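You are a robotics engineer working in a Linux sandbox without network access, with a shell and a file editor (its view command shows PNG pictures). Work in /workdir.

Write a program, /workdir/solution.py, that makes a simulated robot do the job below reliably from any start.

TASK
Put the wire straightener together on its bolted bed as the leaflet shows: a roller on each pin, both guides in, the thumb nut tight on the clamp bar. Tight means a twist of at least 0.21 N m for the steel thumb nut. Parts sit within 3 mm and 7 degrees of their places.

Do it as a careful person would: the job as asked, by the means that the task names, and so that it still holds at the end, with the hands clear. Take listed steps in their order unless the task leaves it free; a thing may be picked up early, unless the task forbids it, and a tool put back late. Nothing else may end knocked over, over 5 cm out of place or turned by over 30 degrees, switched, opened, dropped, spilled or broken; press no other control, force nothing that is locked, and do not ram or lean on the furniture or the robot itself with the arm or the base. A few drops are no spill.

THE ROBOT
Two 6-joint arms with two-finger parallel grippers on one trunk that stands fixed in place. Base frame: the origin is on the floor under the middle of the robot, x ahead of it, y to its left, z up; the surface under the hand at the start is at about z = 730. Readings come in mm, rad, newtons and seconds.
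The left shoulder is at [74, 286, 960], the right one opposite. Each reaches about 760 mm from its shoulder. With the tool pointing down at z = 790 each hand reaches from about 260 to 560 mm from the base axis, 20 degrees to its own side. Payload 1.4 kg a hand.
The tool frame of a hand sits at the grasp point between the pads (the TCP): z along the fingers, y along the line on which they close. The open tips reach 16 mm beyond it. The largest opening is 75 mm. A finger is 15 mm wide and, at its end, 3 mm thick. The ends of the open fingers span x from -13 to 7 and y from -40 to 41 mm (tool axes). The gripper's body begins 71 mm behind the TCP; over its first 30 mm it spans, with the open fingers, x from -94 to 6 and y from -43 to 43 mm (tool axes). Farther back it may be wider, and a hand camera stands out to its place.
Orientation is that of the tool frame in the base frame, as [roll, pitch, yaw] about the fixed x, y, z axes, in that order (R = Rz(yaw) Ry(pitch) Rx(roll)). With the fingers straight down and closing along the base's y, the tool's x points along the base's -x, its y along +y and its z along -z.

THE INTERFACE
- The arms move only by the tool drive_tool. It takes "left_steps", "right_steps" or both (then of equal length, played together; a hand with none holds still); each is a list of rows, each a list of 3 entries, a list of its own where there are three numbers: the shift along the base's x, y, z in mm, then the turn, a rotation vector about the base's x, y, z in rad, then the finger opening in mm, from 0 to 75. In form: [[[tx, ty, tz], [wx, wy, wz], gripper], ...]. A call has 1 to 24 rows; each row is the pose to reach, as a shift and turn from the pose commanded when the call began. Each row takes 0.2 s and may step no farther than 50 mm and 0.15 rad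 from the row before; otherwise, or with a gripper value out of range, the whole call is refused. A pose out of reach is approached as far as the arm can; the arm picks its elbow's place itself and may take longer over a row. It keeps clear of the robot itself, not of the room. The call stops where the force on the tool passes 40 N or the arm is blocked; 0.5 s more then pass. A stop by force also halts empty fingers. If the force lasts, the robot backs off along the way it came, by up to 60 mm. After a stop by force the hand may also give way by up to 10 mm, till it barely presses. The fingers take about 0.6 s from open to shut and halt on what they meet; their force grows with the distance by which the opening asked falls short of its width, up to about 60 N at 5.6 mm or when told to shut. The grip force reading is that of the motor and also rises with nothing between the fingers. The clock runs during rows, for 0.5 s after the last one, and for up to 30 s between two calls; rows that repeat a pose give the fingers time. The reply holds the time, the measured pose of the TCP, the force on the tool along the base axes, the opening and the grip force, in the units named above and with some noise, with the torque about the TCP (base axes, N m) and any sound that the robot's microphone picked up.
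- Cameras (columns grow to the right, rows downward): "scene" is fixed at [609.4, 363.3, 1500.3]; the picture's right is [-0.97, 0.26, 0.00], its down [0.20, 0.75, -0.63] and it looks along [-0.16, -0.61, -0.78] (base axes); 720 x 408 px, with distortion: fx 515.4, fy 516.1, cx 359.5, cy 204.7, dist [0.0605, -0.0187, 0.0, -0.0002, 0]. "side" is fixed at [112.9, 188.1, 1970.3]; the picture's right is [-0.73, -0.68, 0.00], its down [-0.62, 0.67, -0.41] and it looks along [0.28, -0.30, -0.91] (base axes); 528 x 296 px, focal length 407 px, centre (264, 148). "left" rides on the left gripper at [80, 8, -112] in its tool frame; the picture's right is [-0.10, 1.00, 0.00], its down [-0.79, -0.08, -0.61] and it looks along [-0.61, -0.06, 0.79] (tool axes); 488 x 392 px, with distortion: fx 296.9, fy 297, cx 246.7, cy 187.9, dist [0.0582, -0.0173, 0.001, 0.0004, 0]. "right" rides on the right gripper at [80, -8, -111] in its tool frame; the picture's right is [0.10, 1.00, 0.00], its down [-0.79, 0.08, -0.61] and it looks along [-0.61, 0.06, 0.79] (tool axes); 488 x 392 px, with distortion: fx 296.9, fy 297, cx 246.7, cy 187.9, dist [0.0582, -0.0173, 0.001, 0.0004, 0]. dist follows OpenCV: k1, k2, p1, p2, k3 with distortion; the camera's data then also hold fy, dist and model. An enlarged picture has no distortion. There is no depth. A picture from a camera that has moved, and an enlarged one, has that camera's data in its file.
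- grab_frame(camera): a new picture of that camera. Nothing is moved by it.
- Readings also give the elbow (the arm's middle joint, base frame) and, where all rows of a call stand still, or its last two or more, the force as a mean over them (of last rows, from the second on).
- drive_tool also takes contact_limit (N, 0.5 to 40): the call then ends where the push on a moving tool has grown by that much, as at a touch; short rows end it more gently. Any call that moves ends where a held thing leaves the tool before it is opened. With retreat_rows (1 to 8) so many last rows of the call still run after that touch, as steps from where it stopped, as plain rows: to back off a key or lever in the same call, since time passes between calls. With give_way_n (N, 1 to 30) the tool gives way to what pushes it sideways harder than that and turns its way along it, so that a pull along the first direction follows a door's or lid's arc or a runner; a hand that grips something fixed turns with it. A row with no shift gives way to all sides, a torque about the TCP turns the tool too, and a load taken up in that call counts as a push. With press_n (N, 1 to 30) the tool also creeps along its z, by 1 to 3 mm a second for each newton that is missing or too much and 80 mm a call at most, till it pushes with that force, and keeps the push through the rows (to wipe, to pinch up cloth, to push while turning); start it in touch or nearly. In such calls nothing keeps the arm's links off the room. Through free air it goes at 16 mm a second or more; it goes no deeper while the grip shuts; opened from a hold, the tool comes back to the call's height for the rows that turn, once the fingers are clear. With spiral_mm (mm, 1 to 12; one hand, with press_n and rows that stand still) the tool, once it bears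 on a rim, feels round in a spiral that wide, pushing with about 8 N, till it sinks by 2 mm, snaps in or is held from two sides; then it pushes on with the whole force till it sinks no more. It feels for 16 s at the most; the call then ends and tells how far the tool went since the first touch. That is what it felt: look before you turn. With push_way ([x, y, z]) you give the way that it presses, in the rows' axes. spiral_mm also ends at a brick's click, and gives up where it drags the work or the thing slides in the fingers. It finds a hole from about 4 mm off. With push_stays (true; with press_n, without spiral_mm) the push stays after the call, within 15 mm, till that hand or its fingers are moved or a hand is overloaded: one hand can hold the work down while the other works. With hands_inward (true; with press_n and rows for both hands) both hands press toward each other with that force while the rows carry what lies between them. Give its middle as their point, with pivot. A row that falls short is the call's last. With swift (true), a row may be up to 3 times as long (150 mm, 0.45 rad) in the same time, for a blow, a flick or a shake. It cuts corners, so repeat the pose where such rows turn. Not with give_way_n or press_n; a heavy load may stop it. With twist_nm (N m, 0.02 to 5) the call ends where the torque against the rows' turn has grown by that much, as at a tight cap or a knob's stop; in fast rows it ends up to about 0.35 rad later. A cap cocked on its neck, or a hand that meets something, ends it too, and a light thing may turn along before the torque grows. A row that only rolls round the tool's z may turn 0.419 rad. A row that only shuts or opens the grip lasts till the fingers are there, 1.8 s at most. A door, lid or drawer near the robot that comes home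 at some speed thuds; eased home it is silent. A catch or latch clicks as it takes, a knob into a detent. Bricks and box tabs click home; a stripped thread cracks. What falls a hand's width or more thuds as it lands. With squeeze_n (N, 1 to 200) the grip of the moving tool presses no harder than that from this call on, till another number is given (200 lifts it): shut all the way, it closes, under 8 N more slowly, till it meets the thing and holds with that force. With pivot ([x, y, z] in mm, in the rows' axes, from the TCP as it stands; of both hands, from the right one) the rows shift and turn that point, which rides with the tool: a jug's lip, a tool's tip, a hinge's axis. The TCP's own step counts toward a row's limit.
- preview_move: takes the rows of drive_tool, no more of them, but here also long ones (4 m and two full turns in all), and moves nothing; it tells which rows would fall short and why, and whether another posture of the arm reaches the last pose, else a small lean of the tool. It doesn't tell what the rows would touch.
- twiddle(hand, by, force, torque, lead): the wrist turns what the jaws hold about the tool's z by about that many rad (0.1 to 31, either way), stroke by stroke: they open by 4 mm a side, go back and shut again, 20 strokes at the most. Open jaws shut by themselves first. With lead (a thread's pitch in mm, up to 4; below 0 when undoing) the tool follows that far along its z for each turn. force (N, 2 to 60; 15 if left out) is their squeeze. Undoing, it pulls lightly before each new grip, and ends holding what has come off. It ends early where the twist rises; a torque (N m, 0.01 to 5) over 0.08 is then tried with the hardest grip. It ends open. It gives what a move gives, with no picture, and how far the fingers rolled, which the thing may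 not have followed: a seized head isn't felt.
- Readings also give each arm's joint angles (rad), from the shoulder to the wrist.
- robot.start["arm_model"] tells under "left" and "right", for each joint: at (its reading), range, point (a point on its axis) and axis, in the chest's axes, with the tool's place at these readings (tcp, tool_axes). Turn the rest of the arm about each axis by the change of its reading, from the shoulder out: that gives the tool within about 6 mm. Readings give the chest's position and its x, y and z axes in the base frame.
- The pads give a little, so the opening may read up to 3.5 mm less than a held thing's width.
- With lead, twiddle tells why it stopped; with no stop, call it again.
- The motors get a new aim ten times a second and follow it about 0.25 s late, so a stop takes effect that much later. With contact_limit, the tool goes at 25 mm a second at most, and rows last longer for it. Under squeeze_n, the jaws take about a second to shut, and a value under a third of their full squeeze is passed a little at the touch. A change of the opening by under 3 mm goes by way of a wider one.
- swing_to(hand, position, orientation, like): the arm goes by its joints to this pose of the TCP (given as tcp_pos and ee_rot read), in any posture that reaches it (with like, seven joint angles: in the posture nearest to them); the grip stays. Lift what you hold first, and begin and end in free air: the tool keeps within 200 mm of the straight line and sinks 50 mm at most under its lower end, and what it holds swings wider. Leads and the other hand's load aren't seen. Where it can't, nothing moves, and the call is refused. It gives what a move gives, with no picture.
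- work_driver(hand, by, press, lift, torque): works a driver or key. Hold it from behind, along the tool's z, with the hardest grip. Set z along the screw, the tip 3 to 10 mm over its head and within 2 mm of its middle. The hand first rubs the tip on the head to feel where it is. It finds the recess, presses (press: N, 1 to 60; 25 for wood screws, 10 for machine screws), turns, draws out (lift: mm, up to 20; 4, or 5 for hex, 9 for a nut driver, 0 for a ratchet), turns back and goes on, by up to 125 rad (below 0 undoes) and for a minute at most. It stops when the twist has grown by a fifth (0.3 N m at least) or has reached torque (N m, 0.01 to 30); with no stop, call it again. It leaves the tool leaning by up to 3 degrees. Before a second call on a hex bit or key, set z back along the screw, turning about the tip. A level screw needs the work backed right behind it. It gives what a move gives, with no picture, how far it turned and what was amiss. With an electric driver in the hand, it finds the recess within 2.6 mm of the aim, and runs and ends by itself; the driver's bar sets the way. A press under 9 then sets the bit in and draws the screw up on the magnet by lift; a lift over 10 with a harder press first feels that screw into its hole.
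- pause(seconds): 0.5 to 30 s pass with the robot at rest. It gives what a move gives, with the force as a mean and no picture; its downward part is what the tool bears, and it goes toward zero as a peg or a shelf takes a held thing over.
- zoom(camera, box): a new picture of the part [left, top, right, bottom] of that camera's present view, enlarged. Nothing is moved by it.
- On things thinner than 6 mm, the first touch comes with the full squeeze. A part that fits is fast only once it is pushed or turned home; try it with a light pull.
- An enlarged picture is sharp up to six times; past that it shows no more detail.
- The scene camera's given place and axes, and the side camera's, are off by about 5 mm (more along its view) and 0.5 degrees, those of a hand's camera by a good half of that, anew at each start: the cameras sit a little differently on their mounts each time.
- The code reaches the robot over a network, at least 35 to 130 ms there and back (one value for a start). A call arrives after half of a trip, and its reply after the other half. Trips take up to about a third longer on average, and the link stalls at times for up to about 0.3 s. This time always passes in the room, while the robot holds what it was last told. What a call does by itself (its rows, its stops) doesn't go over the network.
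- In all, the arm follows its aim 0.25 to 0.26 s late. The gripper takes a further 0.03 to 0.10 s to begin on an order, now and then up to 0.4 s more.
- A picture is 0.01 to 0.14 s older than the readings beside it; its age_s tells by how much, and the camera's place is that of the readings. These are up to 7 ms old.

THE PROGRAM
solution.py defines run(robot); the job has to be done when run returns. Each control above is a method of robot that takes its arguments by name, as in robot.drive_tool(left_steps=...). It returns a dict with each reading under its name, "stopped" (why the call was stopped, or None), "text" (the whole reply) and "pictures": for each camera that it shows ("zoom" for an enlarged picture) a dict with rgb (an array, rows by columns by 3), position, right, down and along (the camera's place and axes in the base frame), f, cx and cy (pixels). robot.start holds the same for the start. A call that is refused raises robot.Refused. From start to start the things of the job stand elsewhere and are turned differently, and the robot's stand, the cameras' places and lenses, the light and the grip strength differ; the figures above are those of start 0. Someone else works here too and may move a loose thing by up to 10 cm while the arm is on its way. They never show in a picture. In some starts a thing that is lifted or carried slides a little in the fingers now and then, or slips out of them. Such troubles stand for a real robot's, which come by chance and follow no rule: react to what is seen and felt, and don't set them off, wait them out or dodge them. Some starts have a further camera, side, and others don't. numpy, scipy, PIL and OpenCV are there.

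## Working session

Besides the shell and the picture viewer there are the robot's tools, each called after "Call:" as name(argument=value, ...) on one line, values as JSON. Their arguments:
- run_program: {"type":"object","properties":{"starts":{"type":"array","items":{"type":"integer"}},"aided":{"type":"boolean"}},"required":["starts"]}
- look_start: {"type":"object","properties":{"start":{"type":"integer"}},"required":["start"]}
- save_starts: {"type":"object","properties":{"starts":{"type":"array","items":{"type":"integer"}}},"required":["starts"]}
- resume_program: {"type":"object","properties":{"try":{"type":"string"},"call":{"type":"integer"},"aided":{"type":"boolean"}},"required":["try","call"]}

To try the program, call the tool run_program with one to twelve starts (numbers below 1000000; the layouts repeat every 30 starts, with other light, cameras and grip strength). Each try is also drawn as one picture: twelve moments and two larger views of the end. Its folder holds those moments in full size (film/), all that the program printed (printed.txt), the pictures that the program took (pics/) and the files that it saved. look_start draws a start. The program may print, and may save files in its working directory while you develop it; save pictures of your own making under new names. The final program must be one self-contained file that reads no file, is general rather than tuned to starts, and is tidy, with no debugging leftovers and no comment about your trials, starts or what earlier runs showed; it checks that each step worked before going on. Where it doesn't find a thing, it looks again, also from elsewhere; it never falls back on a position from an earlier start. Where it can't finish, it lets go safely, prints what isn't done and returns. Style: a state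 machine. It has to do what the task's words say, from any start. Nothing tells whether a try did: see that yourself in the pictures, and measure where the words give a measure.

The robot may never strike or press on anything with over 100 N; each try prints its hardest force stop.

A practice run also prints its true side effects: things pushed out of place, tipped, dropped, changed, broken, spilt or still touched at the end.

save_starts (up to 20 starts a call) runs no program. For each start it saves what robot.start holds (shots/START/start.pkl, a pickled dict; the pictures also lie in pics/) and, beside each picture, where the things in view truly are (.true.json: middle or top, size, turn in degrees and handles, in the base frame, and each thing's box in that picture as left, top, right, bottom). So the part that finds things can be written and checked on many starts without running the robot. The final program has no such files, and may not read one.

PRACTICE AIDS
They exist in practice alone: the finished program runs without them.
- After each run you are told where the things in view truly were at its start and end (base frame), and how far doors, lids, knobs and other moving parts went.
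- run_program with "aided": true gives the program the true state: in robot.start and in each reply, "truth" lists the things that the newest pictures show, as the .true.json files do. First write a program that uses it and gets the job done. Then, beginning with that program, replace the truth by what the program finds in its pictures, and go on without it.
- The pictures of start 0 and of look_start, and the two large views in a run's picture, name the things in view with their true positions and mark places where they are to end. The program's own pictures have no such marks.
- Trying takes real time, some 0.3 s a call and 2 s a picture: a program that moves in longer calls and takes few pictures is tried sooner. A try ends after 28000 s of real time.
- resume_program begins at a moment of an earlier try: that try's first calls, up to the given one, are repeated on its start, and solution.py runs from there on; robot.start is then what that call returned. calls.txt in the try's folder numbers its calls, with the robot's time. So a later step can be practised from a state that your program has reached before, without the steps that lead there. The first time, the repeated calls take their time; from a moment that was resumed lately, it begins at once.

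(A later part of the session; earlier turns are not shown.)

```bash
cd /workdir; ls; cat build.sh; ls src old; cmp <(cat src/p*.py) <(cat old/src_037/p*.py) && echo same; cp old/solution_037.py solution.py; wc -l src/*.py
```

```text
build.sh
dev
old
pics
runs
shots
solution.py
src
start0
#!/bin/bash
cd /workdir/src; cat p[0-9]*.py "$@" > ../solution.py; cd /tmp; python3 -c "
import runpy; g=runpy.run_path('/workdir/solution.py'); 'log' in g and g['log']('ok')"; wc -l /workdir/solution.py
old:
solution_037.py
src_017
src_019
src_020
src_022
src_025
src_027
src_028
src_029
src_030
src_032
src_034
src_035
src_037

src:
debug.py
ed.py
lg.sh
lib.py
p1_geometry.py
p2_things.py
p3_vision.py
p4_finding.py
p5_arm.py
p6_planning.py
p7_job.py
rec.py
x_block.py
x_body.py
x_cap.py
x_drop.py
x_drop1.py
x_lay.py
x_lay1.py
x_roller.py
x_skew.py
same
   156 src/debug.py
     4 src/ed.py
    31 src/lib.py
   207 src/p1_geometry.py
   189 src/p2_things.py
   230 src/p3_vision.py
   343 src/p4_finding.py
   301 src/p5_arm.py
   369 src/p6_planning.py
   971 src/p7_job.py
    26 src/rec.py
    13 src/x_block.py
    25 src/x_body.py
     2 src/x_cap.py
    28 src/x_drop.py
    20 src/x_drop1.py
    56 src/x_lay.py
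     2 src/x_lay1.py
    37 src/x_roller.py
    13 src/x_skew.py
  3023 total
```

```bash
cd /workdir; cat src/p5*.py
```

```text
# ---------------------------------------------------------------------------- the arms

FLIP = np.diag([-1.0, 1, -1, 1])        # the tool pointing down, its camera toward -x
REST = shift(200, 0, 35) @ FLIP         # where a hand waits, seen from its shoulder
SHOULDERS = {"left": (60, 300, 960), "right": (60, -300, 960)}
UPPER_ARM, FOREARM, WRIST, FLANGE = 264, (245, 60), 74, (44, 166.3)
LINKS = [(shift(0, 0, 0), Z), (shift(20, 0, 0), Y),
         (shift(0, 0, UPPER_ARM) @ about(Y, -np.pi / 2), Y),
         (shift(FOREARM[0], 0, FOREARM[1]) @ about(Y, -np.pi / 2), Y),
         (shift(0, 0, -WRIST), X), (shift(0, 0, 0), -Z)]
JOINT_RANGES = np.array([(-2.5, 2.5), (-1.53, 2.05), (0.3, 3.0), (-1.51, 1.51), (-1.51, 1.51),
                         (-2.05, 2.05)])
LONGEST_SPAN = 514                      # from the shoulder to the wrist
YAW_PLAY = 0.13 * DEG                   # the first joint's backlash, which no reading shows
FRICTION = np.array([0.08, 0.2, 0.18, 0.5, 0.38, 0.4]) * DEG   # how far each joint trails its aim


class Setback(Exception):
    """A step did not work out."""


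def joint_frames(joints):
    """The frames of the six joints and of the tool, seen from the shoulder."""
    frames = [np.eye(4)]
    for (link, axis), angle in zip(LINKS, np.moveaxis(joints, -1, 0)):
        frames.append(frames[-1] @ link @ about(axis, angle))
    return frames[1:] + [frames[-1] @ shift(-FLANGE[0], 0, -FLANGE[1]) @ FLIP]


def forward(joints):
    return joint_frames(joints)[-1]


def backward(tools):
    """Joint angles for tool poses seen from the shoulder, and the span that each takes."""
    wrist = (tools @ (-FLANGE[0], 0, -FLANGE[1], 1))[..., :3]
    yaw = np.arctan2(wrist[..., 1], wrist[..., 0])
    way = (about(Z, -yaw) @ tools)[..., :3, 2]
    pitch, side = np.arctan2(way[..., 0], -way[..., 2]), np.arcsin(np.clip(way[..., 1], -1, 1))
    rest = about(X, -side) @ about(Y, pitch) @ about(Z, -yaw) @ tools @ FLIP
    out = np.hypot(wrist[..., 0], wrist[..., 1]) - 20 - WRIST * np.sin(pitch)
    up = wrist[..., 2] + WRIST * np.cos(pitch)
    span, forearm = np.hypot(out, up), np.hypot(*FOREARM)
    cosine = (span ** 2 - UPPER_ARM ** 2 - forearm ** 2) / (2 * UPPER_ARM * forearm)
    bend = np.arccos(np.clip(cosine, -1, 1))
    rise = (np.arctan2(up, out)
            + np.arctan2(forearm * np.sin(bend), UPPER_ARM + forearm * np.cos(bend)))
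    elbow = bend + np.arctan2(FOREARM[1], FOREARM[0])
    roll = -np.arctan2(rest[..., 1, 0], rest[..., 0, 0])
    return np.stack([yaw, np.pi / 2 - rise, elbow, np.pi / 2 + rise - elbow - pitch, side, roll],
                    -1), span


def eased(count):
    """Shares of a way for so many rows, starting and ending softly."""
    return (1 - np.cos(np.arange(1, count + 1) / count * np.pi)) / 2


def in_steps(poses, pace, turn, least=1):
    """The way through poses, from the first one on, in steps of less than pace and turn."""
    rows = []
    for start, end in zip(poses, poses[1:]):
        twist = between(start, end)
        count = max(least, int(max(norm(twist[:3]) / pace, norm(twist[3:]) / turn)) + 1)
        rows += [motion(twist * (i + 1) / count, start[:3, 3]) @ start for i in range(count)]
    return rows


def pose_gap(one, other):
    """About how far the parts of a hand move between two poses."""
    return norm(between(one, other) * (1, 1, 1, 100, 100, 100))


def rows_needed(twist, pace, turn=0.13):
    return max(1, int(np.ceil(1.57 * max(norm(twist[:3]) / pace, norm(twist[3:]) / turn))))


class Arm:
    """One arm: where its hand truly is, and how to get it to a pose in spite of soft joints."""

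    def __init__(self, robot, side):
        self.robot, self.side = robot, side
        self.shoulder = shift(SHOULDERS[side])
        self.errors = np.zeros(18)      # joint zeros, the shoulder's place, the hand's place
        self.local = np.eye(4)          # what the last picture of the bed left unexplained
        self.sightings = []
        self.command = self.reading_in(robot.start)
        self.joints = backward(self.command)[0]
        self.slack = 0.0                # where the first joint stands in its backlash
        self.sag = np.zeros(6)          # how far each joint comes to rest short of its aim
        self.sag_doubt = 9.0            # the variance of that, over that of a single stop
        self.command_known = True
        self.trail = []                 # the commands that it has last gone through
        self.opening = 75.0
        self.load = np.empty((0, 3))    # the corners of what it holds, in the tool frame
        self.rests = []                 # the poses in which it can wait, the outermost last
        self.parked = None              # the one in which it waits
        self.other = None
        self.shunned = []               # poses in which the present step has gone wrong
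        self.reply = robot.start
        self.lens = View(robot.start["pictures"][side])
        self.read_mount = inv(shift(SHOULDERS[side]) @ self.command) @ self.lens.read_pose
        self.mount = self.read_mount

    # ---- where the hand is

    def reading_in(self, reply):
        rotation = Rotation.from_euler("xyz", reply[self.side + "_ee_rot"]).as_matrix()
        return pose_of(rotation, np.subtract(reply[self.side + "_tcp_pos"], SHOULDERS[self.side]))

    def note(self, reading):
        joints = backward(reading)[0]
        self.slack = np.clip(self.slack + joints[0] - self.joints[0], -YAW_PLAY, YAW_PLAY)
        self.joints = joints

    @property
    def links(self):
        return self.joints - np.eye(6)[0] * self.slack

    @property
    def gap(self):
        """The measured opening of the fingers."""
        return self.reply[self.side + "_opening"]

    def model(self, links, errors):
        return (self.shoulder @ motion(errors[6:12]) @ forward(links + errors[:6])
                @ motion(errors[12:]))

    def tool_at(self, links):
        return self.local @ self.model(links, self.errors)

    @property
    def tool(self):
        return self.tool_at(self.links)

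    def links_for(self, tools):
        origin = self.local @ self.shoulder @ motion(self.errors[6:12])
        joints, span = backward(inv(origin) @ tools @ inv(motion(self.errors[12:])))
        return joints - self.errors[:6], span

    def bearing(self, point):
        """The azimuth in which a point lies from the shoulder."""
        x, y, _ = point - self.shoulder[:3, 3]
        return np.arctan2(y, x)

    def within_reach(self, tool, span=LONGEST_SPAN):
        """The pose, drawn in toward the shoulder as far as it is out of reach."""
        for _ in range(3):
            inward = (self.shoulder[:3, 3] - tool[:3, 3]) * (1, 1, 0)
            tool = shift(inward / norm(inward) * max(0, self.links_for(tool)[1] - span)) @ tool
        return tool

    def learn_place(self, tool, trust):
        """Takes in that the hand is truly at this pose, and fits the arm's errors anew."""
        near = [s for s in self.sightings if norm(s[0] - self.links) < 6 * DEG]
        self.sightings = [s for s in self.sightings if not any(s is n for n in near[1:])]
        self.sightings.append((self.links, tool, trust))
        links, tools, trusts = (np.array(column) for column in zip(*self.sightings))
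        doubt = np.r_[np.full(6, 3.5 * DEG), spread(14, 2, 0.1, 0.6), spread(1, 1, 0.4, 0.4)]

        def misses(errors):
            now = self.model(links, errors)
            turns = Rotation.from_matrix(now[:, :3, :3] @ tools[:, :3, :3].transpose(0, 2, 1))
            off = np.c_[now[:, :3, 3] - tools[:, :3, 3], turns.as_rotvec()] / spread(1, 1, 0.3, 0.3)
            return np.r_[(off * trusts[:, None]).ravel(), errors / doubt]

        self.errors = least_squares(misses, self.errors, x_scale=doubt, loss="soft_l1",
                                    f_scale=2, max_nfev=8).x
        self.local = tool @ inv(self.model(self.links, self.errors))

    # ---- its camera

    def picture(self, points=None, most=3):
        """A picture from the hand's camera; an enlarged one if points to be shown are given."""
        if points is None:
            view = View(self.robot.grab_frame(camera=self.side)["pictures"][self.side])
        else:
            self.lens.pose = self.tool @ self.mount
            box = self.lens.box_round(points, most)
            view = View(self.robot.zoom(camera=self.side, box=box)["pictures"]["zoom"])
        self.note(inv(shift(SHOULDERS[self.side])) @ view.read_pose @ inv(self.read_mount))
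        view.pose = self.tool @ self.mount
        return view

    def find_fingers(self, view):
        """Measures how the camera sits on the hand, by the outline of the open fingers."""
        view = view.seen_from(view.pose @ inv(self.read_mount))
        outline = finger_outline(self.gap)
        _, _, slide = best_slides(view, view.edge_maps(1.5), outline, [np.eye(4)], 22, 1)[0]
        start = shift(view.pose[:3, :2] @ slide / view.scale(np.zeros(3)))
        found = fit(view, outline, np.eye(4), spread(4, 4, 0.3, 0.3), (3, 2, 2, 1.4, 1), start)
        if found.support > 0.6:
            self.mount = inv(found.pose) @ self.read_mount
        return found.support > 0.6

    # ---- moving

    def drive(self, aims, **options):
        """Drives through poses as the motors read them. Tells whether it got to the last one."""
        rows = in_steps([self.command, *aims], 48, 0.145)
        for batch in (rows[first:first + 24] for first in range(0, len(rows), 24)):
            twists = [between(self.command, row) for row in batch]
            steps = [[twist[:3].tolist(), twist[3:].tolist(), self.opening] for twist in twists]
            self.reply = self.robot.drive_tool(**{self.side + "_steps": steps}, **options)
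            self.note(self.reading_in(self.reply))
            if self.reply["stopped"] or "out of reach" in self.reply["text"]:
                self.command, self.command_known = forward(self.joints + self.sag), False
                self.trail += batch[:np.argmin([pose_gap(self.command, row) for row in batch])]
                return False
            self.command, self.trail = batch[-1], self.trail[-60:] + batch
        return True

    def send(self, aims):
        """Drives through poses. Where the arm cannot go on, it goes a little way back."""
        if self.drive(aims):
            return
        stopped, trail, way = self.reply["stopped"], self.trail, []
        while trail and not stopped and (not way or pose_gap(self.command, way[-1]) < 25):
            way.append(trail.pop())
        self.drive(way)
        self.trail = trail
        raise Setback(stopped or f"the {self.side} arm falls short")

    def follow(self, tools, rest=2, free=True):
        """Takes the hand through poses, one to a row. Each joint is aimed as far ahead as its
        friction holds it back; in free air its sag is learnt from where it stops."""
        links = np.vstack([self.links, self.links_for(np.array(tools))[0]])
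        rows = np.arange(1, len(links))
        heading = links[np.minimum(rows + 1, rows[-1])] - links[np.maximum(rows - 6, 0)]
        heading = np.clip(heading / (0.08 * DEG), -1, 1)
        aims = links[1:] + self.sag + heading * FRICTION
        aims[:, 0] += heading[:, 0] * YAW_PLAY + (1 - abs(heading[:, 0])) * self.slack
        margin = 0 if self.command_known else 3 * DEG
        aims = np.clip(aims, *(JOINT_RANGES + (margin, -margin)).T)
        self.send(forward(np.vstack([aims] + [aims[-1:]] * rest)))
        if free and not self.command_known:
            self.command, self.command_known = forward(aims[-1] + self.links - links[-1]), True
        elif free:
            self.sag_doubt += 0.2 + abs(links[-1] - links[0]).max() / (15 * DEG)
            gain = self.sag_doubt / (self.sag_doubt + 1)
            self.sag += gain * np.clip(links[-1] - self.links, -0.03, 0.03)
            self.sag_doubt *= 1 - gain

    def glide(self, goal, pace=12, rest=2, free=True):
        """Goes straight to a pose, by at most pace mm a row."""
        start = self.tool
        twist = between(start, goal)
        tools = [motion(twist * share, start[:3, 3]) @ start
                 for share in eased(rows_needed(twist, pace))]
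        self.follow([self.within_reach(tool) for tool in tools], rest, free)

    def trace(self, poses, pace=2.5, turn=0.06):
        """Goes slowly from pose to pose, in touch with the work."""
        tools = in_steps(poses, pace, turn, 2)
        self.follow([self.within_reach(tool) for tool in tools], free=False)

    def clear(self, tool, room, extra=0):
        """The pose, moved up and away till the hand and its load are clear of everything."""
        points = apply(tool, np.vstack([hand_points(self.opening), self.load]))
        return self.within_reach(shift(room.way_out(points, extra)) @ tool, LONGEST_SPAN - 7)

    def travel(self, goal, room, extra=0):
        """Swings over everything on the table to the nearest clear pose to a goal."""
        self.local, self.parked = np.eye(4), None
        ends = np.array([self.clear(self.tool, room), self.clear(goal, room, extra)])
        way = np.linspace(*self.links_for(ends)[0], 14)[1:-1]
        bulge = 14 * min(1, norm(between(*ends)[:3]) / 150)
        way = [self.clear(self.tool_at(links), room, extra + bulge * min(i + 1, 12 - i, 3) / 3)
               for i, links in enumerate(way)]
        path = [self.tool, ends[0], *way, ends[1]]
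        twists = [between(*pair) for pair in zip(path, path[1:])]
        rows = np.cumsum([0] + [max(norm(t[:3]) / 42, norm(t[3:]) / 0.135, 1e-6) for t in twists])
        places = np.interp(eased(int(1.57 * rows[-1]) + 2) * rows[-1], rows, np.arange(len(path)))
        legs = np.minimum(places.astype(int), len(twists) - 1)
        self.follow([motion(twists[leg] * (place - leg), path[leg][:3, 3]) @ path[leg]
                     for leg, place in zip(legs, places)])

    def sparing_yaw(self, goal, point):
        """The goal, leant about a point so that the first joint need not turn by a hair."""
        change = self.links_for(goal)[0][0] - self.links[0]
        if abs(change) > 0.3 * DEG:
            return goal
        wrist = apply(goal, (-FLANGE[0], 0, -FLANGE[1]))
        outward = (wrist - self.shoulder[:3, 3]) * (1, 1, 0)
        return motion(np.r_[0, 0, 0, outward * change / (wrist - point)[2]], point) @ goal

    def settle(self, goal, point, tolerance, pace=12, tries=3):
        """Goes to a pose and corrects until a point that rides with the hand is in its place."""
        for _ in range(tries):
            aim = self.sparing_yaw(goal, point)
            self.glide(aim, pace)
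            if norm(twist_of(self.tool @ inv(aim), point)[:3] * (1, 1, 0.6)) < tolerance:
                break

    def set_fingers(self, opening, **options):
        self.opening = float(np.clip(opening, 0, 75))
        self.sag_doubt += 1
        if not self.drive([self.command] * 2, **options) and self.reply["stopped"]:
            raise Setback(self.reply["stopped"])
```

```bash
cd /workdir; sed -n 1,520p src/p7*.py
```

```text
# ---------------------------------------------------------------------------- the job

CALIBRATION_VIEWS = [(0, 30, 0, 200), (35, 25, 0, 150), (-35, 25, 0, 150), (0, 12, 18, 130),
                     (0, 48, -15, 150)]     # azimuth, tilt, side tilt (degrees) and distance
SEARCH_SPOTS = [(x, y, 0) for x in (-190, 30) for y in (-320, -110, 90, 280)]
SURE = 0.56                                 # the score from which a find is taken for true
MOST_SETBACKS = 14                          # for one part; a stopover counts as one
MOST_STEPS = 1000                           # of the state machine, for the whole job
MOST_MISSES = 12                            # of a seat's mouth, with one grip
THREAD_PITCH, NUT_OPENING = 1.25, 41
NUT_TWIST, NUT_HELD_TWIST = 0.45, 0.26      # N m beyond the running nut's: at one step, at two


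class State(enum.Enum):
    LOCATE = enum.auto()
    CALIBRATE = enum.auto()
    SURVEY = enum.auto()
    SEARCH = enum.auto()
    CONFIRM = enum.auto()
    FIND_TOP = enum.auto()
    CHOOSE = enum.auto()
    APPROACH = enum.auto()
    GRASP = enum.auto()
    CARRY = enum.auto()
    SET_DOWN = enum.auto()
    TOPPLE = enum.auto()
    INSERT = enum.auto()
    LOWER = enum.auto()
    LOWER_BAR = enum.auto()
    THREAD = enum.auto()
    RELEASE = enum.auto()
    CHECK = enum.auto()
    SHOVE = enum.auto()
    TIGHTEN = enum.auto()
    INSPECT = enum.auto()
    RECOVER = enum.auto()
    FINISH = enum.auto()
    DONE = enum.auto()


class Job:
    """The state machine. Each state is a method of the same name that gives the next state, or
    raises a Setback, which leads to RECOVER."""

    def __init__(self, robot):
        self.robot = robot
        self.arms = [Arm(robot, side) for side in SHOULDERS]
        self.arms[1].other, self.arms[0].other = self.arms
        self.room = None
        self.scene = None
        self.seats = leaflet_seats()
        self.loose = []                 # the things that stand on the table or in the rack
        self.leads = []                 # what may be a missing part, till it is seen from near by
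        self.doubtful = []              # what is unsure even then, to be tried last
        self.unsearched = []            # the stretches of table that the hands have yet to look at
        self.first_tiles = []           # the scene camera's pictures from before anything was moved
        self.first_places = {}          # the corners of each part in them
        self.last_tiles = []
        self.plan = Plan()
        self.hold = np.eye(4)           # the held thing's pose in the tool frame
        self.taken_with = np.eye(4)     # the tool's pose when it took that thing
        self.probe = None
        self.touch = None               # the tool's pose when the held part last stood on a rim
        self.farness = collections.Counter()    # how much too far off each hand sees each kind
        self.tight = False
        self.setbacks = collections.Counter()

    def work(self):
        state = State.LOCATE
        for _ in range(MOST_STEPS):
            state = self.step(state)
            if state is State.DONE:
                return
        self.step(State.FINISH)

    def step(self, state):
        try:
            return getattr(self, state.name.lower())()
        except (Setback, self.robot.Refused, ValueError, cv2.error) as setback:
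            print(f"Setback in {state.name}: {setback}")
            self.note_setback()
            return State.DONE if state is State.FINISH else State.RECOVER

    def note_setback(self, weight=1):
        """Counts a setback against the present step, and steers later plans off the failed one."""
        self.setbacks[self.next_seat] += weight
        if self.plan.grip is not None:
            ends = self.plan.start, self.plan.goal
            self.plan.arm.shunned += [pose @ self.plan.grip for pose in ends]

    # ---- what is where

    @property
    def next_seat(self):
        return next((seat for seat in self.seats
                     if not seat.checked or seat.kind is NUT and not self.tight), None)

    @property
    def things(self):
        return self.loose + [seat.thing for seat in self.seats if seat.thing]

    def missing(self, kinds):
        """Those of these kinds that are not all accounted for."""
        known = collections.Counter(thing.kind for thing in self.things)
        return [kind for kind in kinds if known[kind] < kind.count]

    def free_seat(self, kind):
        return next(seat for seat in self.seats if seat.kind is kind and not seat.thing)

    def solids(self, *without):
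        return [solid for thing in self.things if thing not in without for solid in thing.solids()]

    def obstacles(self, *without):
        return BED.solids + self.room.solids + self.solids(*without)

    def scene_view(self, box=None):
        if box is None:
            view = View(self.robot.grab_frame(camera="scene")["pictures"]["scene"])
        else:
            view = View(self.robot.zoom(camera="scene", box=box)["pictures"]["zoom"])
        view.pose = self.scene.pose @ inv(self.scene.read_pose) @ view.read_pose
        view.screens = self.room.solids
        view.table = table_colour(view, self.things)
        return view

    def hand_view(self, arm, points=None):
        view = arm.picture(points)
        view.screens = [solid.moved(arm.tool) for solid in hand_solids(arm.gap)[:-2]]
        view.screens += self.room.solids
        view.table = table_colour(view, self.things)
        return view

    def hand_by_bed(self, arm, wide=False):
        """Looks at the bed. Gives the view from where the hand truly is, and the bed's fit."""
        view = self.hand_view(arm)
        held = self.plan.thing.kind.shape.placed(arm.tool @ self.hold) if len(arm.load) else []
        view.screens += held
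        screened, believed = view.behind(self.solids()), view.pose
        found = Fit(np.eye(4)) if wide else find_camera(screened, spread(3, 3, 1, 1))
        if found.support < 0.55:
            screened.pose = believed
            found = find_camera(screened, spread(15, 15, 4, 4), wide=True)
        view.pose = screened.pose
        view.screens = [solid.moved(view.pose @ inv(believed)) for solid in view.screens]
        return view, found

    def sight_bed(self, arm, wide=False):
        """Corrects the arm's place by the bed, if that shows. Gives the view."""
        view, found = self.hand_by_bed(arm, wide)
        if found.support > 0.5:
            arm.learn_place(view.pose @ inv(arm.mount), min(1, 0.5 / found.doubt[:3].max()))
        return view

    def sight_thing(self, arm, thing, radius):
        """Corrects a thing's known place with the hand's camera. Gives the view."""
        kind, first = thing.kind, radius > 6
        points = np.vstack([thing.corners + way * (radius + 6) for way in (X, -X, Y, -Y)])
        view = self.hand_view(arm, points).behind(BED.solids + self.solids(thing))
        if not first and view.outline(kind.shape, thing.pose)[3] < 0.4:
            return view
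        level, lying = abs(thing.pose[2, :3]).max() > 0.999, abs(thing.pose[2, 2]) < 0.9

        def turned_by(turns):
            poses = [turning(Z, turn, thing.at) @ thing.pose for turn in turns]
            return locate(view, kind, poses, radius, spread(4, 2, 0.1 if level else 3, 8), 6)

        seen = turned_by(range(-8, 9, 4) if first and (kind.turns or lying) else [0])
        if first and (kind is GUIDE or lying):
            other = turned_by(range(15, 350, 6))
            seen = other if other.score > seen.score + 0.08 * lying else seen
        if not lying and glaring(kind, arm.tool):
            seen.pose[:3, 3] = toward(view.eye, seen.at, max(thing.at[2], kind.size[2] / 2))
        if seen.score < 0.35 + 0.2 * (norm(seen.at - thing.at) > 1.6 * radius):
            if lying and not first:
                return view
            self.loose.remove(thing)
            raise Setback(f"the {kind.name} is not where it was")
        alike = equivalents(kind, seen.pose)
        if kind is GUIDE and lying:
            alike = np.vstack([alike, alike @ about(X, np.pi)])
        thing.pose = min(alike, key=lambda pose: norm(between(thing.pose, pose)[3:]))
        return view

    def sight_hold(self, arm):
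        """Measures how the held thing sits in the fingers, in which it may have slid."""
        kind, centre = self.plan.thing.kind, self.hold[:3, 3]
        if not self.holding(arm):
            raise Setback(f"the {kind.name} slipped out")
        points = apply(arm.tool @ self.hold, kind.corners * 1.15 + 3 * np.sign(kind.corners))
        view = self.hand_view(arm, points).seen_from(arm.tool)
        coarse = view.excerpt(centre, norm(kind.size) / 2 + 12, 1.6)
        poses = [turning(Y, turn, PINCH) @ self.hold for turn in range(-35, 36, 5)]
        if kind is GUIDE or self.plan.seat not in self.seats:
            upward = self.plan.thing.pose[2, :3]
            poses += list(self.hold @ about(upward, np.arange(-45, 46, 6) * DEG))
        matches = best_slides(coarse, coarse.edge_maps(1.2), kind.shape, poses, 16, 3)
        guesses = [shift(view.pose[:3, :2] @ slide / coarse.scale(centre) * (1, 0, 1)) @ pose
                   for _, pose, slide in matches]
        widths = (*np.geomspace(max(2, view.scale(centre) * 1.4), 1.4, 4), 1, 0.7)
        doubt = np.r_[2, 0.5, 2, np.array([1, 1 if kind is PIN else 1.8, 3]) * DEG]
        found = likeliest([fit(view, kind.shape, guess, doubt, widths, pivot=PINCH)
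                           for guess in (self.hold, *guesses)])
        if found.support > 0.42 and not (upright(arm.tool @ self.hold) and glaring(kind, arm.tool)):
            self.hold = found.pose
            arm.load = apply(self.hold, kind.corners)

    def sight_host(self, view, seat):
        """Measures where the part truly sits that another is to go into or onto."""
        host = seat.host.thing
        doubt = spread(0.3, 0.1, 0.2, 1) if host.kind is PIN else spread(0.7, 0.2, 0.2, 1)
        view = view.behind(BED.solids + self.solids(host))
        found = fit(view, host.kind.shape, seat.host.place, doubt)
        if found.support > 0.5 and found.shown > 0.3:
            host.pose = found.pose

    def lower_end(self, tool):
        """Where the held part's lower end is with the tool at a pose."""
        pose = tool @ self.hold
        return apply(pose, (0, 0, -self.plan.thing.kind.size[2] / 2 * np.sign(pose[2, 2])))

    def sight_depth(self, arm):
        """How deep the held part is in its seat. A hand bends under load, so only sight tells."""
        view, found = self.hand_by_bed(arm)
        bend = 0 if found.support > 0.5 else 2.5
        self.touch = shift(0, 0, bend) @ view.pose @ inv(arm.mount)
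        return self.plan.seat.rim - self.lower_end(self.touch)[2]

    def draw_hold_nearer(self, arm, distance):
        """Moves the held part's believed place along the line on which the camera sees its end."""
        sight = arm.mount[:3, 3] - apply(inv(arm.tool), self.lower_end(arm.tool))
        self.hold = shift(sight / norm(sight) * distance) @ self.hold

    def learn_from_miss(self, arm):
        """Notes where the part came down. A picture tells poorly how far off a slim part is;
        that it stood on the rim tells it well."""
        seat, end = self.plan.seat, self.lower_end(self.touch)
        if seat.kind in (PIN, GUIDE) and abs(seat.rim - end[2]) < 5:
            sight = apply(self.touch, arm.mount[:3, 3]) - end
            nearer = np.clip((seat.rim - end[2]) * norm(sight) / max(sight[2], 40), -5, 5)
            self.draw_hold_nearer(arm, nearer)
            self.farness[arm, seat.kind] += 0.6 * nearer * (self.probe.misses == 0)
        self.probe.missed((self.lower_end(self.touch) - seat.mouth)[:2])

    def sight_seat(self, view, seat):
        """The fit of a part in its seat, or else somewhere above it."""
        place, kind = seat.place, seat.kind
        view = view.behind(BED.solids + self.solids(seat.thing))
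        highest = seat.at_depth(-2)[2, 3] - place[2, 3]
        guesses = [shift(0, 0, up) @ place for up in np.arange(0, highest, 4)]
        if kind is BLOCK:
            guesses += [shift(0, out * side, 4.3) @ place @ about(Y, 5.4 * DEG * side)
                        for side in (-1, 1) for out in (2, 5, 8, 11, 14)]
        widths = (*np.geomspace(max(2, view.scale(place[:3, 3])), 1.4, 3), 1, 0.7)
        doubt = spread(1.2, 1.5, 2, 2) if kind is BLOCK else spread(0.7, 1.5, 0.1, 2)
        return likeliest([fit(view, kind.shape, guess, doubt, widths) for guess in guesses])

    def overlook(self, arm, point, azimuth, tilt=25, side=0, distance=75):
        """Takes the open hand to where its camera has a clear view of a point."""
        turn = (about(Z, arm.bearing(point)) @ about(X, side * DEG)
                @ facing(azimuth * DEG, tilt * DEG))
        self.bring(arm, shift(point) @ turn @ shift(30, 0, -distance), 75.0, 30)

    def look_down(self, arm, point, azimuth, distance):
        """Takes the open hand to a steep view of a point: from farther back, from right above or
        from another side where it has to. Tells whether there is such a view."""
        step, turn = np.array(list(itertools.product(range(-6, 9), (0, -15, 15, -40, 40)))).T
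        tilt, back = np.minimum(5 + 6 * step, 35), distance + 25 * np.maximum(step, 0)
        tools = shift(point) @ facing(arm.bearing(point) + (azimuth + turn) * DEG, tilt * DEG)
        tools[:, :3, 3] += tools[:, :3, 0] * 30 - tools[:, :3, 2] * back[:, None]
        costs = effort(arm, tools, 75, self.room.solids) + abs(step) + abs(turn) / 12
        costs += 8 * blind(arm, tools, point - 25 * X, self.room.solids)
        if np.isfinite(costs.min()):
            self.bring(arm, tools[costs.argmin()], 75.0, 15)
        return np.isfinite(costs.min())

    def examine(self, arm, seat):
        """Looks whether a part is in its seat, from other sides too if it does not seem so."""
        corners, fits = apply(seat.place, seat.kind.corners), []
        for azimuth in (None, -30, 30):
            if azimuth is not None:
                self.overlook(arm, seat.mouth, azimuth)
            self.sight_bed(arm)
            view = self.hand_view(arm, np.vstack([corners, corners + 20 * Z]))
            sight = view.eye - seat.mouth
            if norm(sight[:2]) > 0.35 * sight[2]:
                fits.append(self.sight_seat(view, seat))
                if seated(seat, fits[-1]):
                    return fits[-1]
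        return max(fits, key=lambda found: found.support, default=Fit(seat.place))

    # ---- the arms

    def lay_out_rests(self):
        """Works out where each arm can wait, from straight ahead outward up to the wall."""
        for arm, outward in zip(self.arms, (1, -1)):
            rests = arm.shoulder @ about(Z, outward * np.arange(-20, 91, 5) * DEG) @ REST
            clear = [apply(rest, BODY_SKIN)[:, 1].min() > self.room.wall_y + 22 for rest in rests]
            rests = list(rests[:max(1, np.cumprod(clear).sum())])
            arm.rests = rests[4:] or rests[-1:]

    def nearest_arm(self, point):
        return min(self.arms, key=lambda arm: norm(arm.shoulder[:3, 3] - point))

    def shade(self, arm, tool):
        """How much of the table an arm hides from the scene camera at a pose."""
        joints = [frame[:3, 3] for frame in joint_frames(arm.links_for(tool)[0])]
        points = apply(arm.shoulder, np.linspace(joints[:-1], joints[1:], 6).reshape(-1, 3))
        points = np.vstack([points, apply(tool, BODY_SKIN[::8])])
        eye = self.scene.eye
        shadow = eye + (points - eye) * eye[2] / (eye[2] - points[:, 2:])
        beyond = (abs(shadow[:, :2] - (-50, -75)) - (250, 350)).max(1)
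        return ramp(beyond, 90, -30) @ ramp(self.room.stand.distance(shadow), -20, 60)

    def park(self, arm, rest):
        if arm.parked is not rest:
            arm.opening = 75.0
            try:
                arm.travel(rest, self.room)
            except Setback:
                arm.rests = arm.rests[:-2] or arm.rests[:1]
                raise
            arm.parked = rest

    def bring(self, arm, goal, opening, extra=0):
        """Clears the other arm away, and takes this one over a goal."""
        self.park(arm.other, arm.other.rests[-1])
        arm.opening = opening
        arm.travel(goal, self.room, extra)

    def holding(self, arm):
        return (arm.opening == 0
                and min(self.plan.thing.kind.size) - 4 < arm.gap < self.plan.width + 2.5)

    def let_go(self, arm, opening, rise):
        """Opens the fingers and takes them straight up, clear of everything."""
        arm.load = np.empty((0, 3))
        arm.set_fingers(opening)
        start = arm.tool
        if start[2, 3] < CARRY_HEIGHT + 15:
            arm.glide(shift(0, 0, rise) @ start, 8, 0)
        arm.glide(arm.clear(shift(0, 0, rise) @ start, self.room), 20)

    def goal_tool(self, depth, aside=(0, 0)):
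        """The tool's pose that has the held part so deep in its seat."""
        position = self.plan.seat.at_depth(depth)[:3, 3] + np.r_[aside, 0]
        return pose_of(self.plan.goal[:3, :3], position) @ inv(self.hold)

    def eased_aside(self, arm):
        """How far off the seat's middle the hand has to stay so as not to bear on its sides."""
        mouth = self.plan.seat.mouth
        return np.clip(twist_of(arm.tool @ inv(self.goal_tool(4)), mouth)[:2], -2, 2)

    def replan(self, seat):
        """Plans anew for the held part: to a seat, else to a stopover, else back where it was."""
        arm, thing, solids = self.plan.arm, self.plan.thing, self.obstacles()
        choices = [Choice(arm, arm.gap + 1, inv(self.hold)[None], np.zeros(1))]
        plan = best_plan(choices, thing, seat, solids) if seat else Plan()
        if not plan.arm:
            later = self.free_seat(thing.kind)
            plan = stopover_plan(choices, self.arms, thing, later, solids, self.room)
        if not plan.arm:
            pose = pose_of((self.taken_with @ self.hold)[:3, :3], thing.at)
            back = Seat(thing.kind, pose, thing.corners[:, 2].min(), 0)
            plan = Plan(0, arm, arm.gap + 1, inv(self.hold), pose, thing, back)
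        self.plan = plan
        return State.CARRY

    def hold_changed(self):
        change = between(self.hold, inv(self.plan.grip))
        return norm(change[:3]) > 5 or norm(change[3:]) > 5 * DEG

    # ---- the states: finding and choosing

    def locate(self):
        """Finds the bed with the scene camera, and so the frame that all places are kept in."""
        if self.setbacks:
            for arm in self.arms:
                arm.send([REST] * 3)
        scene = View(self.robot.grab_frame(camera="scene")["pictures"]["scene"])
        bed = find_bed(scene).pose
        box = scene.box_round(apply(bed, BED.solids[0].corners * 1.2))
        found = fit(View(self.robot.zoom(camera="scene", box=box)["pictures"]["zoom"]),
                    BED, bed, spread(10, 8, 0.5, 3))
        if found.support < 0.42:
            raise Setback("the bed is not in sight")
        scene.pose = inv(found.pose) @ scene.read_pose
        scene.table = table_colour(scene)
        level_bed = shift(found.pose[:2, 3], TABLE_HEIGHT) @ about(Z, yaw_of(found.pose))
        base = true_base(scene, inv(level_bed))
        self.scene, self.room = scene, Room(scene, base)
        for arm in self.arms:
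            arm.find_fingers(arm.lens)
            arm.shoulder = base @ arm.shoulder
        self.lay_out_rests()
        return State.CALIBRATE

    def calibrate(self):
        """Shows each hand the bed from several sides, to learn the errors of its arm."""
        for arm in self.arms:
            self.plan = Plan(arm=arm)
            for view in CALIBRATION_VIEWS:
                self.overlook(arm, np.zeros(3), *view)
                self.sight_bed(arm, wide=True)
            if len(arm.sightings) < 3:
                raise Setback(f"the {arm.side} hand does not see the bed")
        return State.SURVEY

    def survey(self):
        """Parks the arms where they hide the least, and looks for things with the scene camera."""
        for arm in sorted(self.arms, key=lambda arm: arm.parked is not None):
            self.park(arm, min(arm.rests, key=lambda rest: self.shade(arm, rest)))
        self.scene = self.scene_view()
        boxes = tile_boxes(self.scene, grid((-310, 230), (-450, 330), 20).reshape(-1, 3))
        tiles = [self.scene_view(box) for box in boxes]
        if self.first_tiles:
            self.find_moved(tiles)
        else:
            self.find_all(tiles)
        self.last_tiles, self.doubtful = tiles, []
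        last = self.plan.thing.at * (1, 1, 0) if self.plan.thing else np.zeros(3)
        self.unsearched = sorted([last, *SEARCH_SPOTS], key=lambda spot: norm(spot - last))
        self.leads.sort(
            key=lambda lead: norm(lead.at - last) / 1000 + 0.1 * on_bed(lead.at) - lead.score)
        return State.CHOOSE

    def find_all(self, tiles):
        """Takes in the room and the things anew, now that the arms are out of the way."""
        self.room = Room(self.scene, self.room.base)
        self.lay_out_rests()
        self.find_large(self.scene, RACK, BLOCK, REEL)
        pins = self.racked_pins()
        self.loose += sift(pins, self.things)
        found = self.finds(tiles, PARTS[:-1], fallen=False)
        self.loose += sift(found, self.things, SURE)
        self.leads = sift(pins + found, self.things, 0.3, 2)
        self.first_tiles = tiles
        self.first_places = {thing: thing.corners for thing in self.loose + self.leads}

    def find_moved(self, tiles):
        """Looks for the things that have moved or are lost. The parts among them count as leads."""
        self.forget_moved(tiles)
        self.find_large(self.scene, RACK, REEL)
        found = self.finds([self.scene], [BLOCK], fallen=True)
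        found += self.finds(tiles, PARTS, fallen=True)
        self.leads = sift(self.racked_pins() + found, self.things, 0.3, 2)

    def find_large(self, view, *kinds):
        """Adds what a view shows of these large things. A reel only has to be kept clear of."""
        for kind in kinds:
            found = self.finds([view], [kind], fallen=False)
            self.loose += sift(found, self.things, 0.45 if kind is REEL else SURE)

    def forget_moved(self, tiles):
        """Forgets the things whose places look different from last time, and marks the pixels
        that have changed since the first time, or showed a part then that is lost now."""
        changes = [tile.change_since(last) for tile, last in zip(tiles, self.last_tiles)]
        for thing in list(self.loose):
            there = [change[tile.silhouette(thing.corners) > 0]
                     for tile, change in zip(tiles, changes)]
            if np.concatenate([[0], *there]).mean() > 0.2:
                self.loose.remove(thing)
        lost = [corners for thing, corners in self.first_places.items() if thing not in self.things]
        for tile, first in zip(tiles, self.first_tiles):
            tile.fresh = np.max([tile.change_since(first), *map(tile.silhouette, lost)], 0)

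    def finds(self, views, kinds, fallen):
        """What these views show of those of these kinds that are not all accounted for."""
        return [thing for view, kind in itertools.product(views, self.missing(kinds))
                for thing in detect(view, kind, self.things, self.room, fallen)]

    def racked_pins(self, view=None):
        """What a view, or else an enlarged picture of the scene, shows in the rack's holes."""
        rack = next((thing for thing in self.loose if thing.kind is RACK), None)
        if rack is None or not self.missing([PIN]):
            return []
        corners = apply(rack.pose, RACK.shape.solids[0].corners * (1.5, 1.2, 1))
        view = view or self.scene_view(self.scene.box_round(np.vstack([corners, corners + 50 * Z])))
        rack.pose = fit(view, RACK.shape, rack.pose, spread(3, 0.7, 0.2, 3)).pose
        fits = [fit(view.behind(rack.solids()), PIN.shape, rack.pose @ shift(hole, 20),
                    spread(1.5, 0.7, 0.5, 1)) for hole in RACK_HOLES]
        return [Thing(PIN, found.pose, found.support, view.eye) for found in fits]

    def search(self):
        """Looks at one more stretch of the table with a hand's camera, for a missing part."""
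        seat = self.next_seat
        if not self.unsearched:
            self.setbacks[seat] += 3
            found = sift([thing for thing in self.doubtful if thing.kind is seat.kind], self.things)
            if not found:
                raise Setback(f"no {seat.kind.name} is to be seen")
            self.loose.append(found[0])
            self.doubtful.remove(found[0])
            return State.CHOOSE
        spot = self.unsearched.pop(0)
        self.plan = Plan(arm=self.nearest_arm(spot))
        if self.look_down(self.plan.arm, spot, 0, 130):
            view = self.hand_view(self.plan.arm)
            self.find_large(view, RACK)
            found = self.racked_pins(view) + self.finds([view], [seat.kind], fallen=True)
            self.leads = sift(found, self.things, 0.5, 1)
        return State.CHOOSE

    def confirm(self):
        """Looks at a lead from two sides: whether a missing part is there, and how it lies."""
        lead = self.leads.pop(0)
        arm, solids, views = self.nearest_arm(lead.at), BED.solids + self.solids(), []
        self.plan = Plan(arm=arm)
        for azimuth in (-35, 35):
            if self.look_down(arm, lead.at, azimuth, 70):
                points = lead.at + (30 + max(lead.kind.size) / 2) * np.array([X, -X, Y, -Y])
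                views.append(self.hand_view(arm, points).behind(solids))
        kinds = self.missing([ROLLER, NUT]) if lead.kind in (ROLLER, NUT) else [lead.kind]
        if views:
            found = [thing for kind in kinds
                     for thing in closer_look([views[0], views[-1]], kind, lead, solids)]
            found.append(Thing(lead.kind, lead.pose, min(lead.score - 0.2, 0.49)))
        else:
            found = [lead]
```

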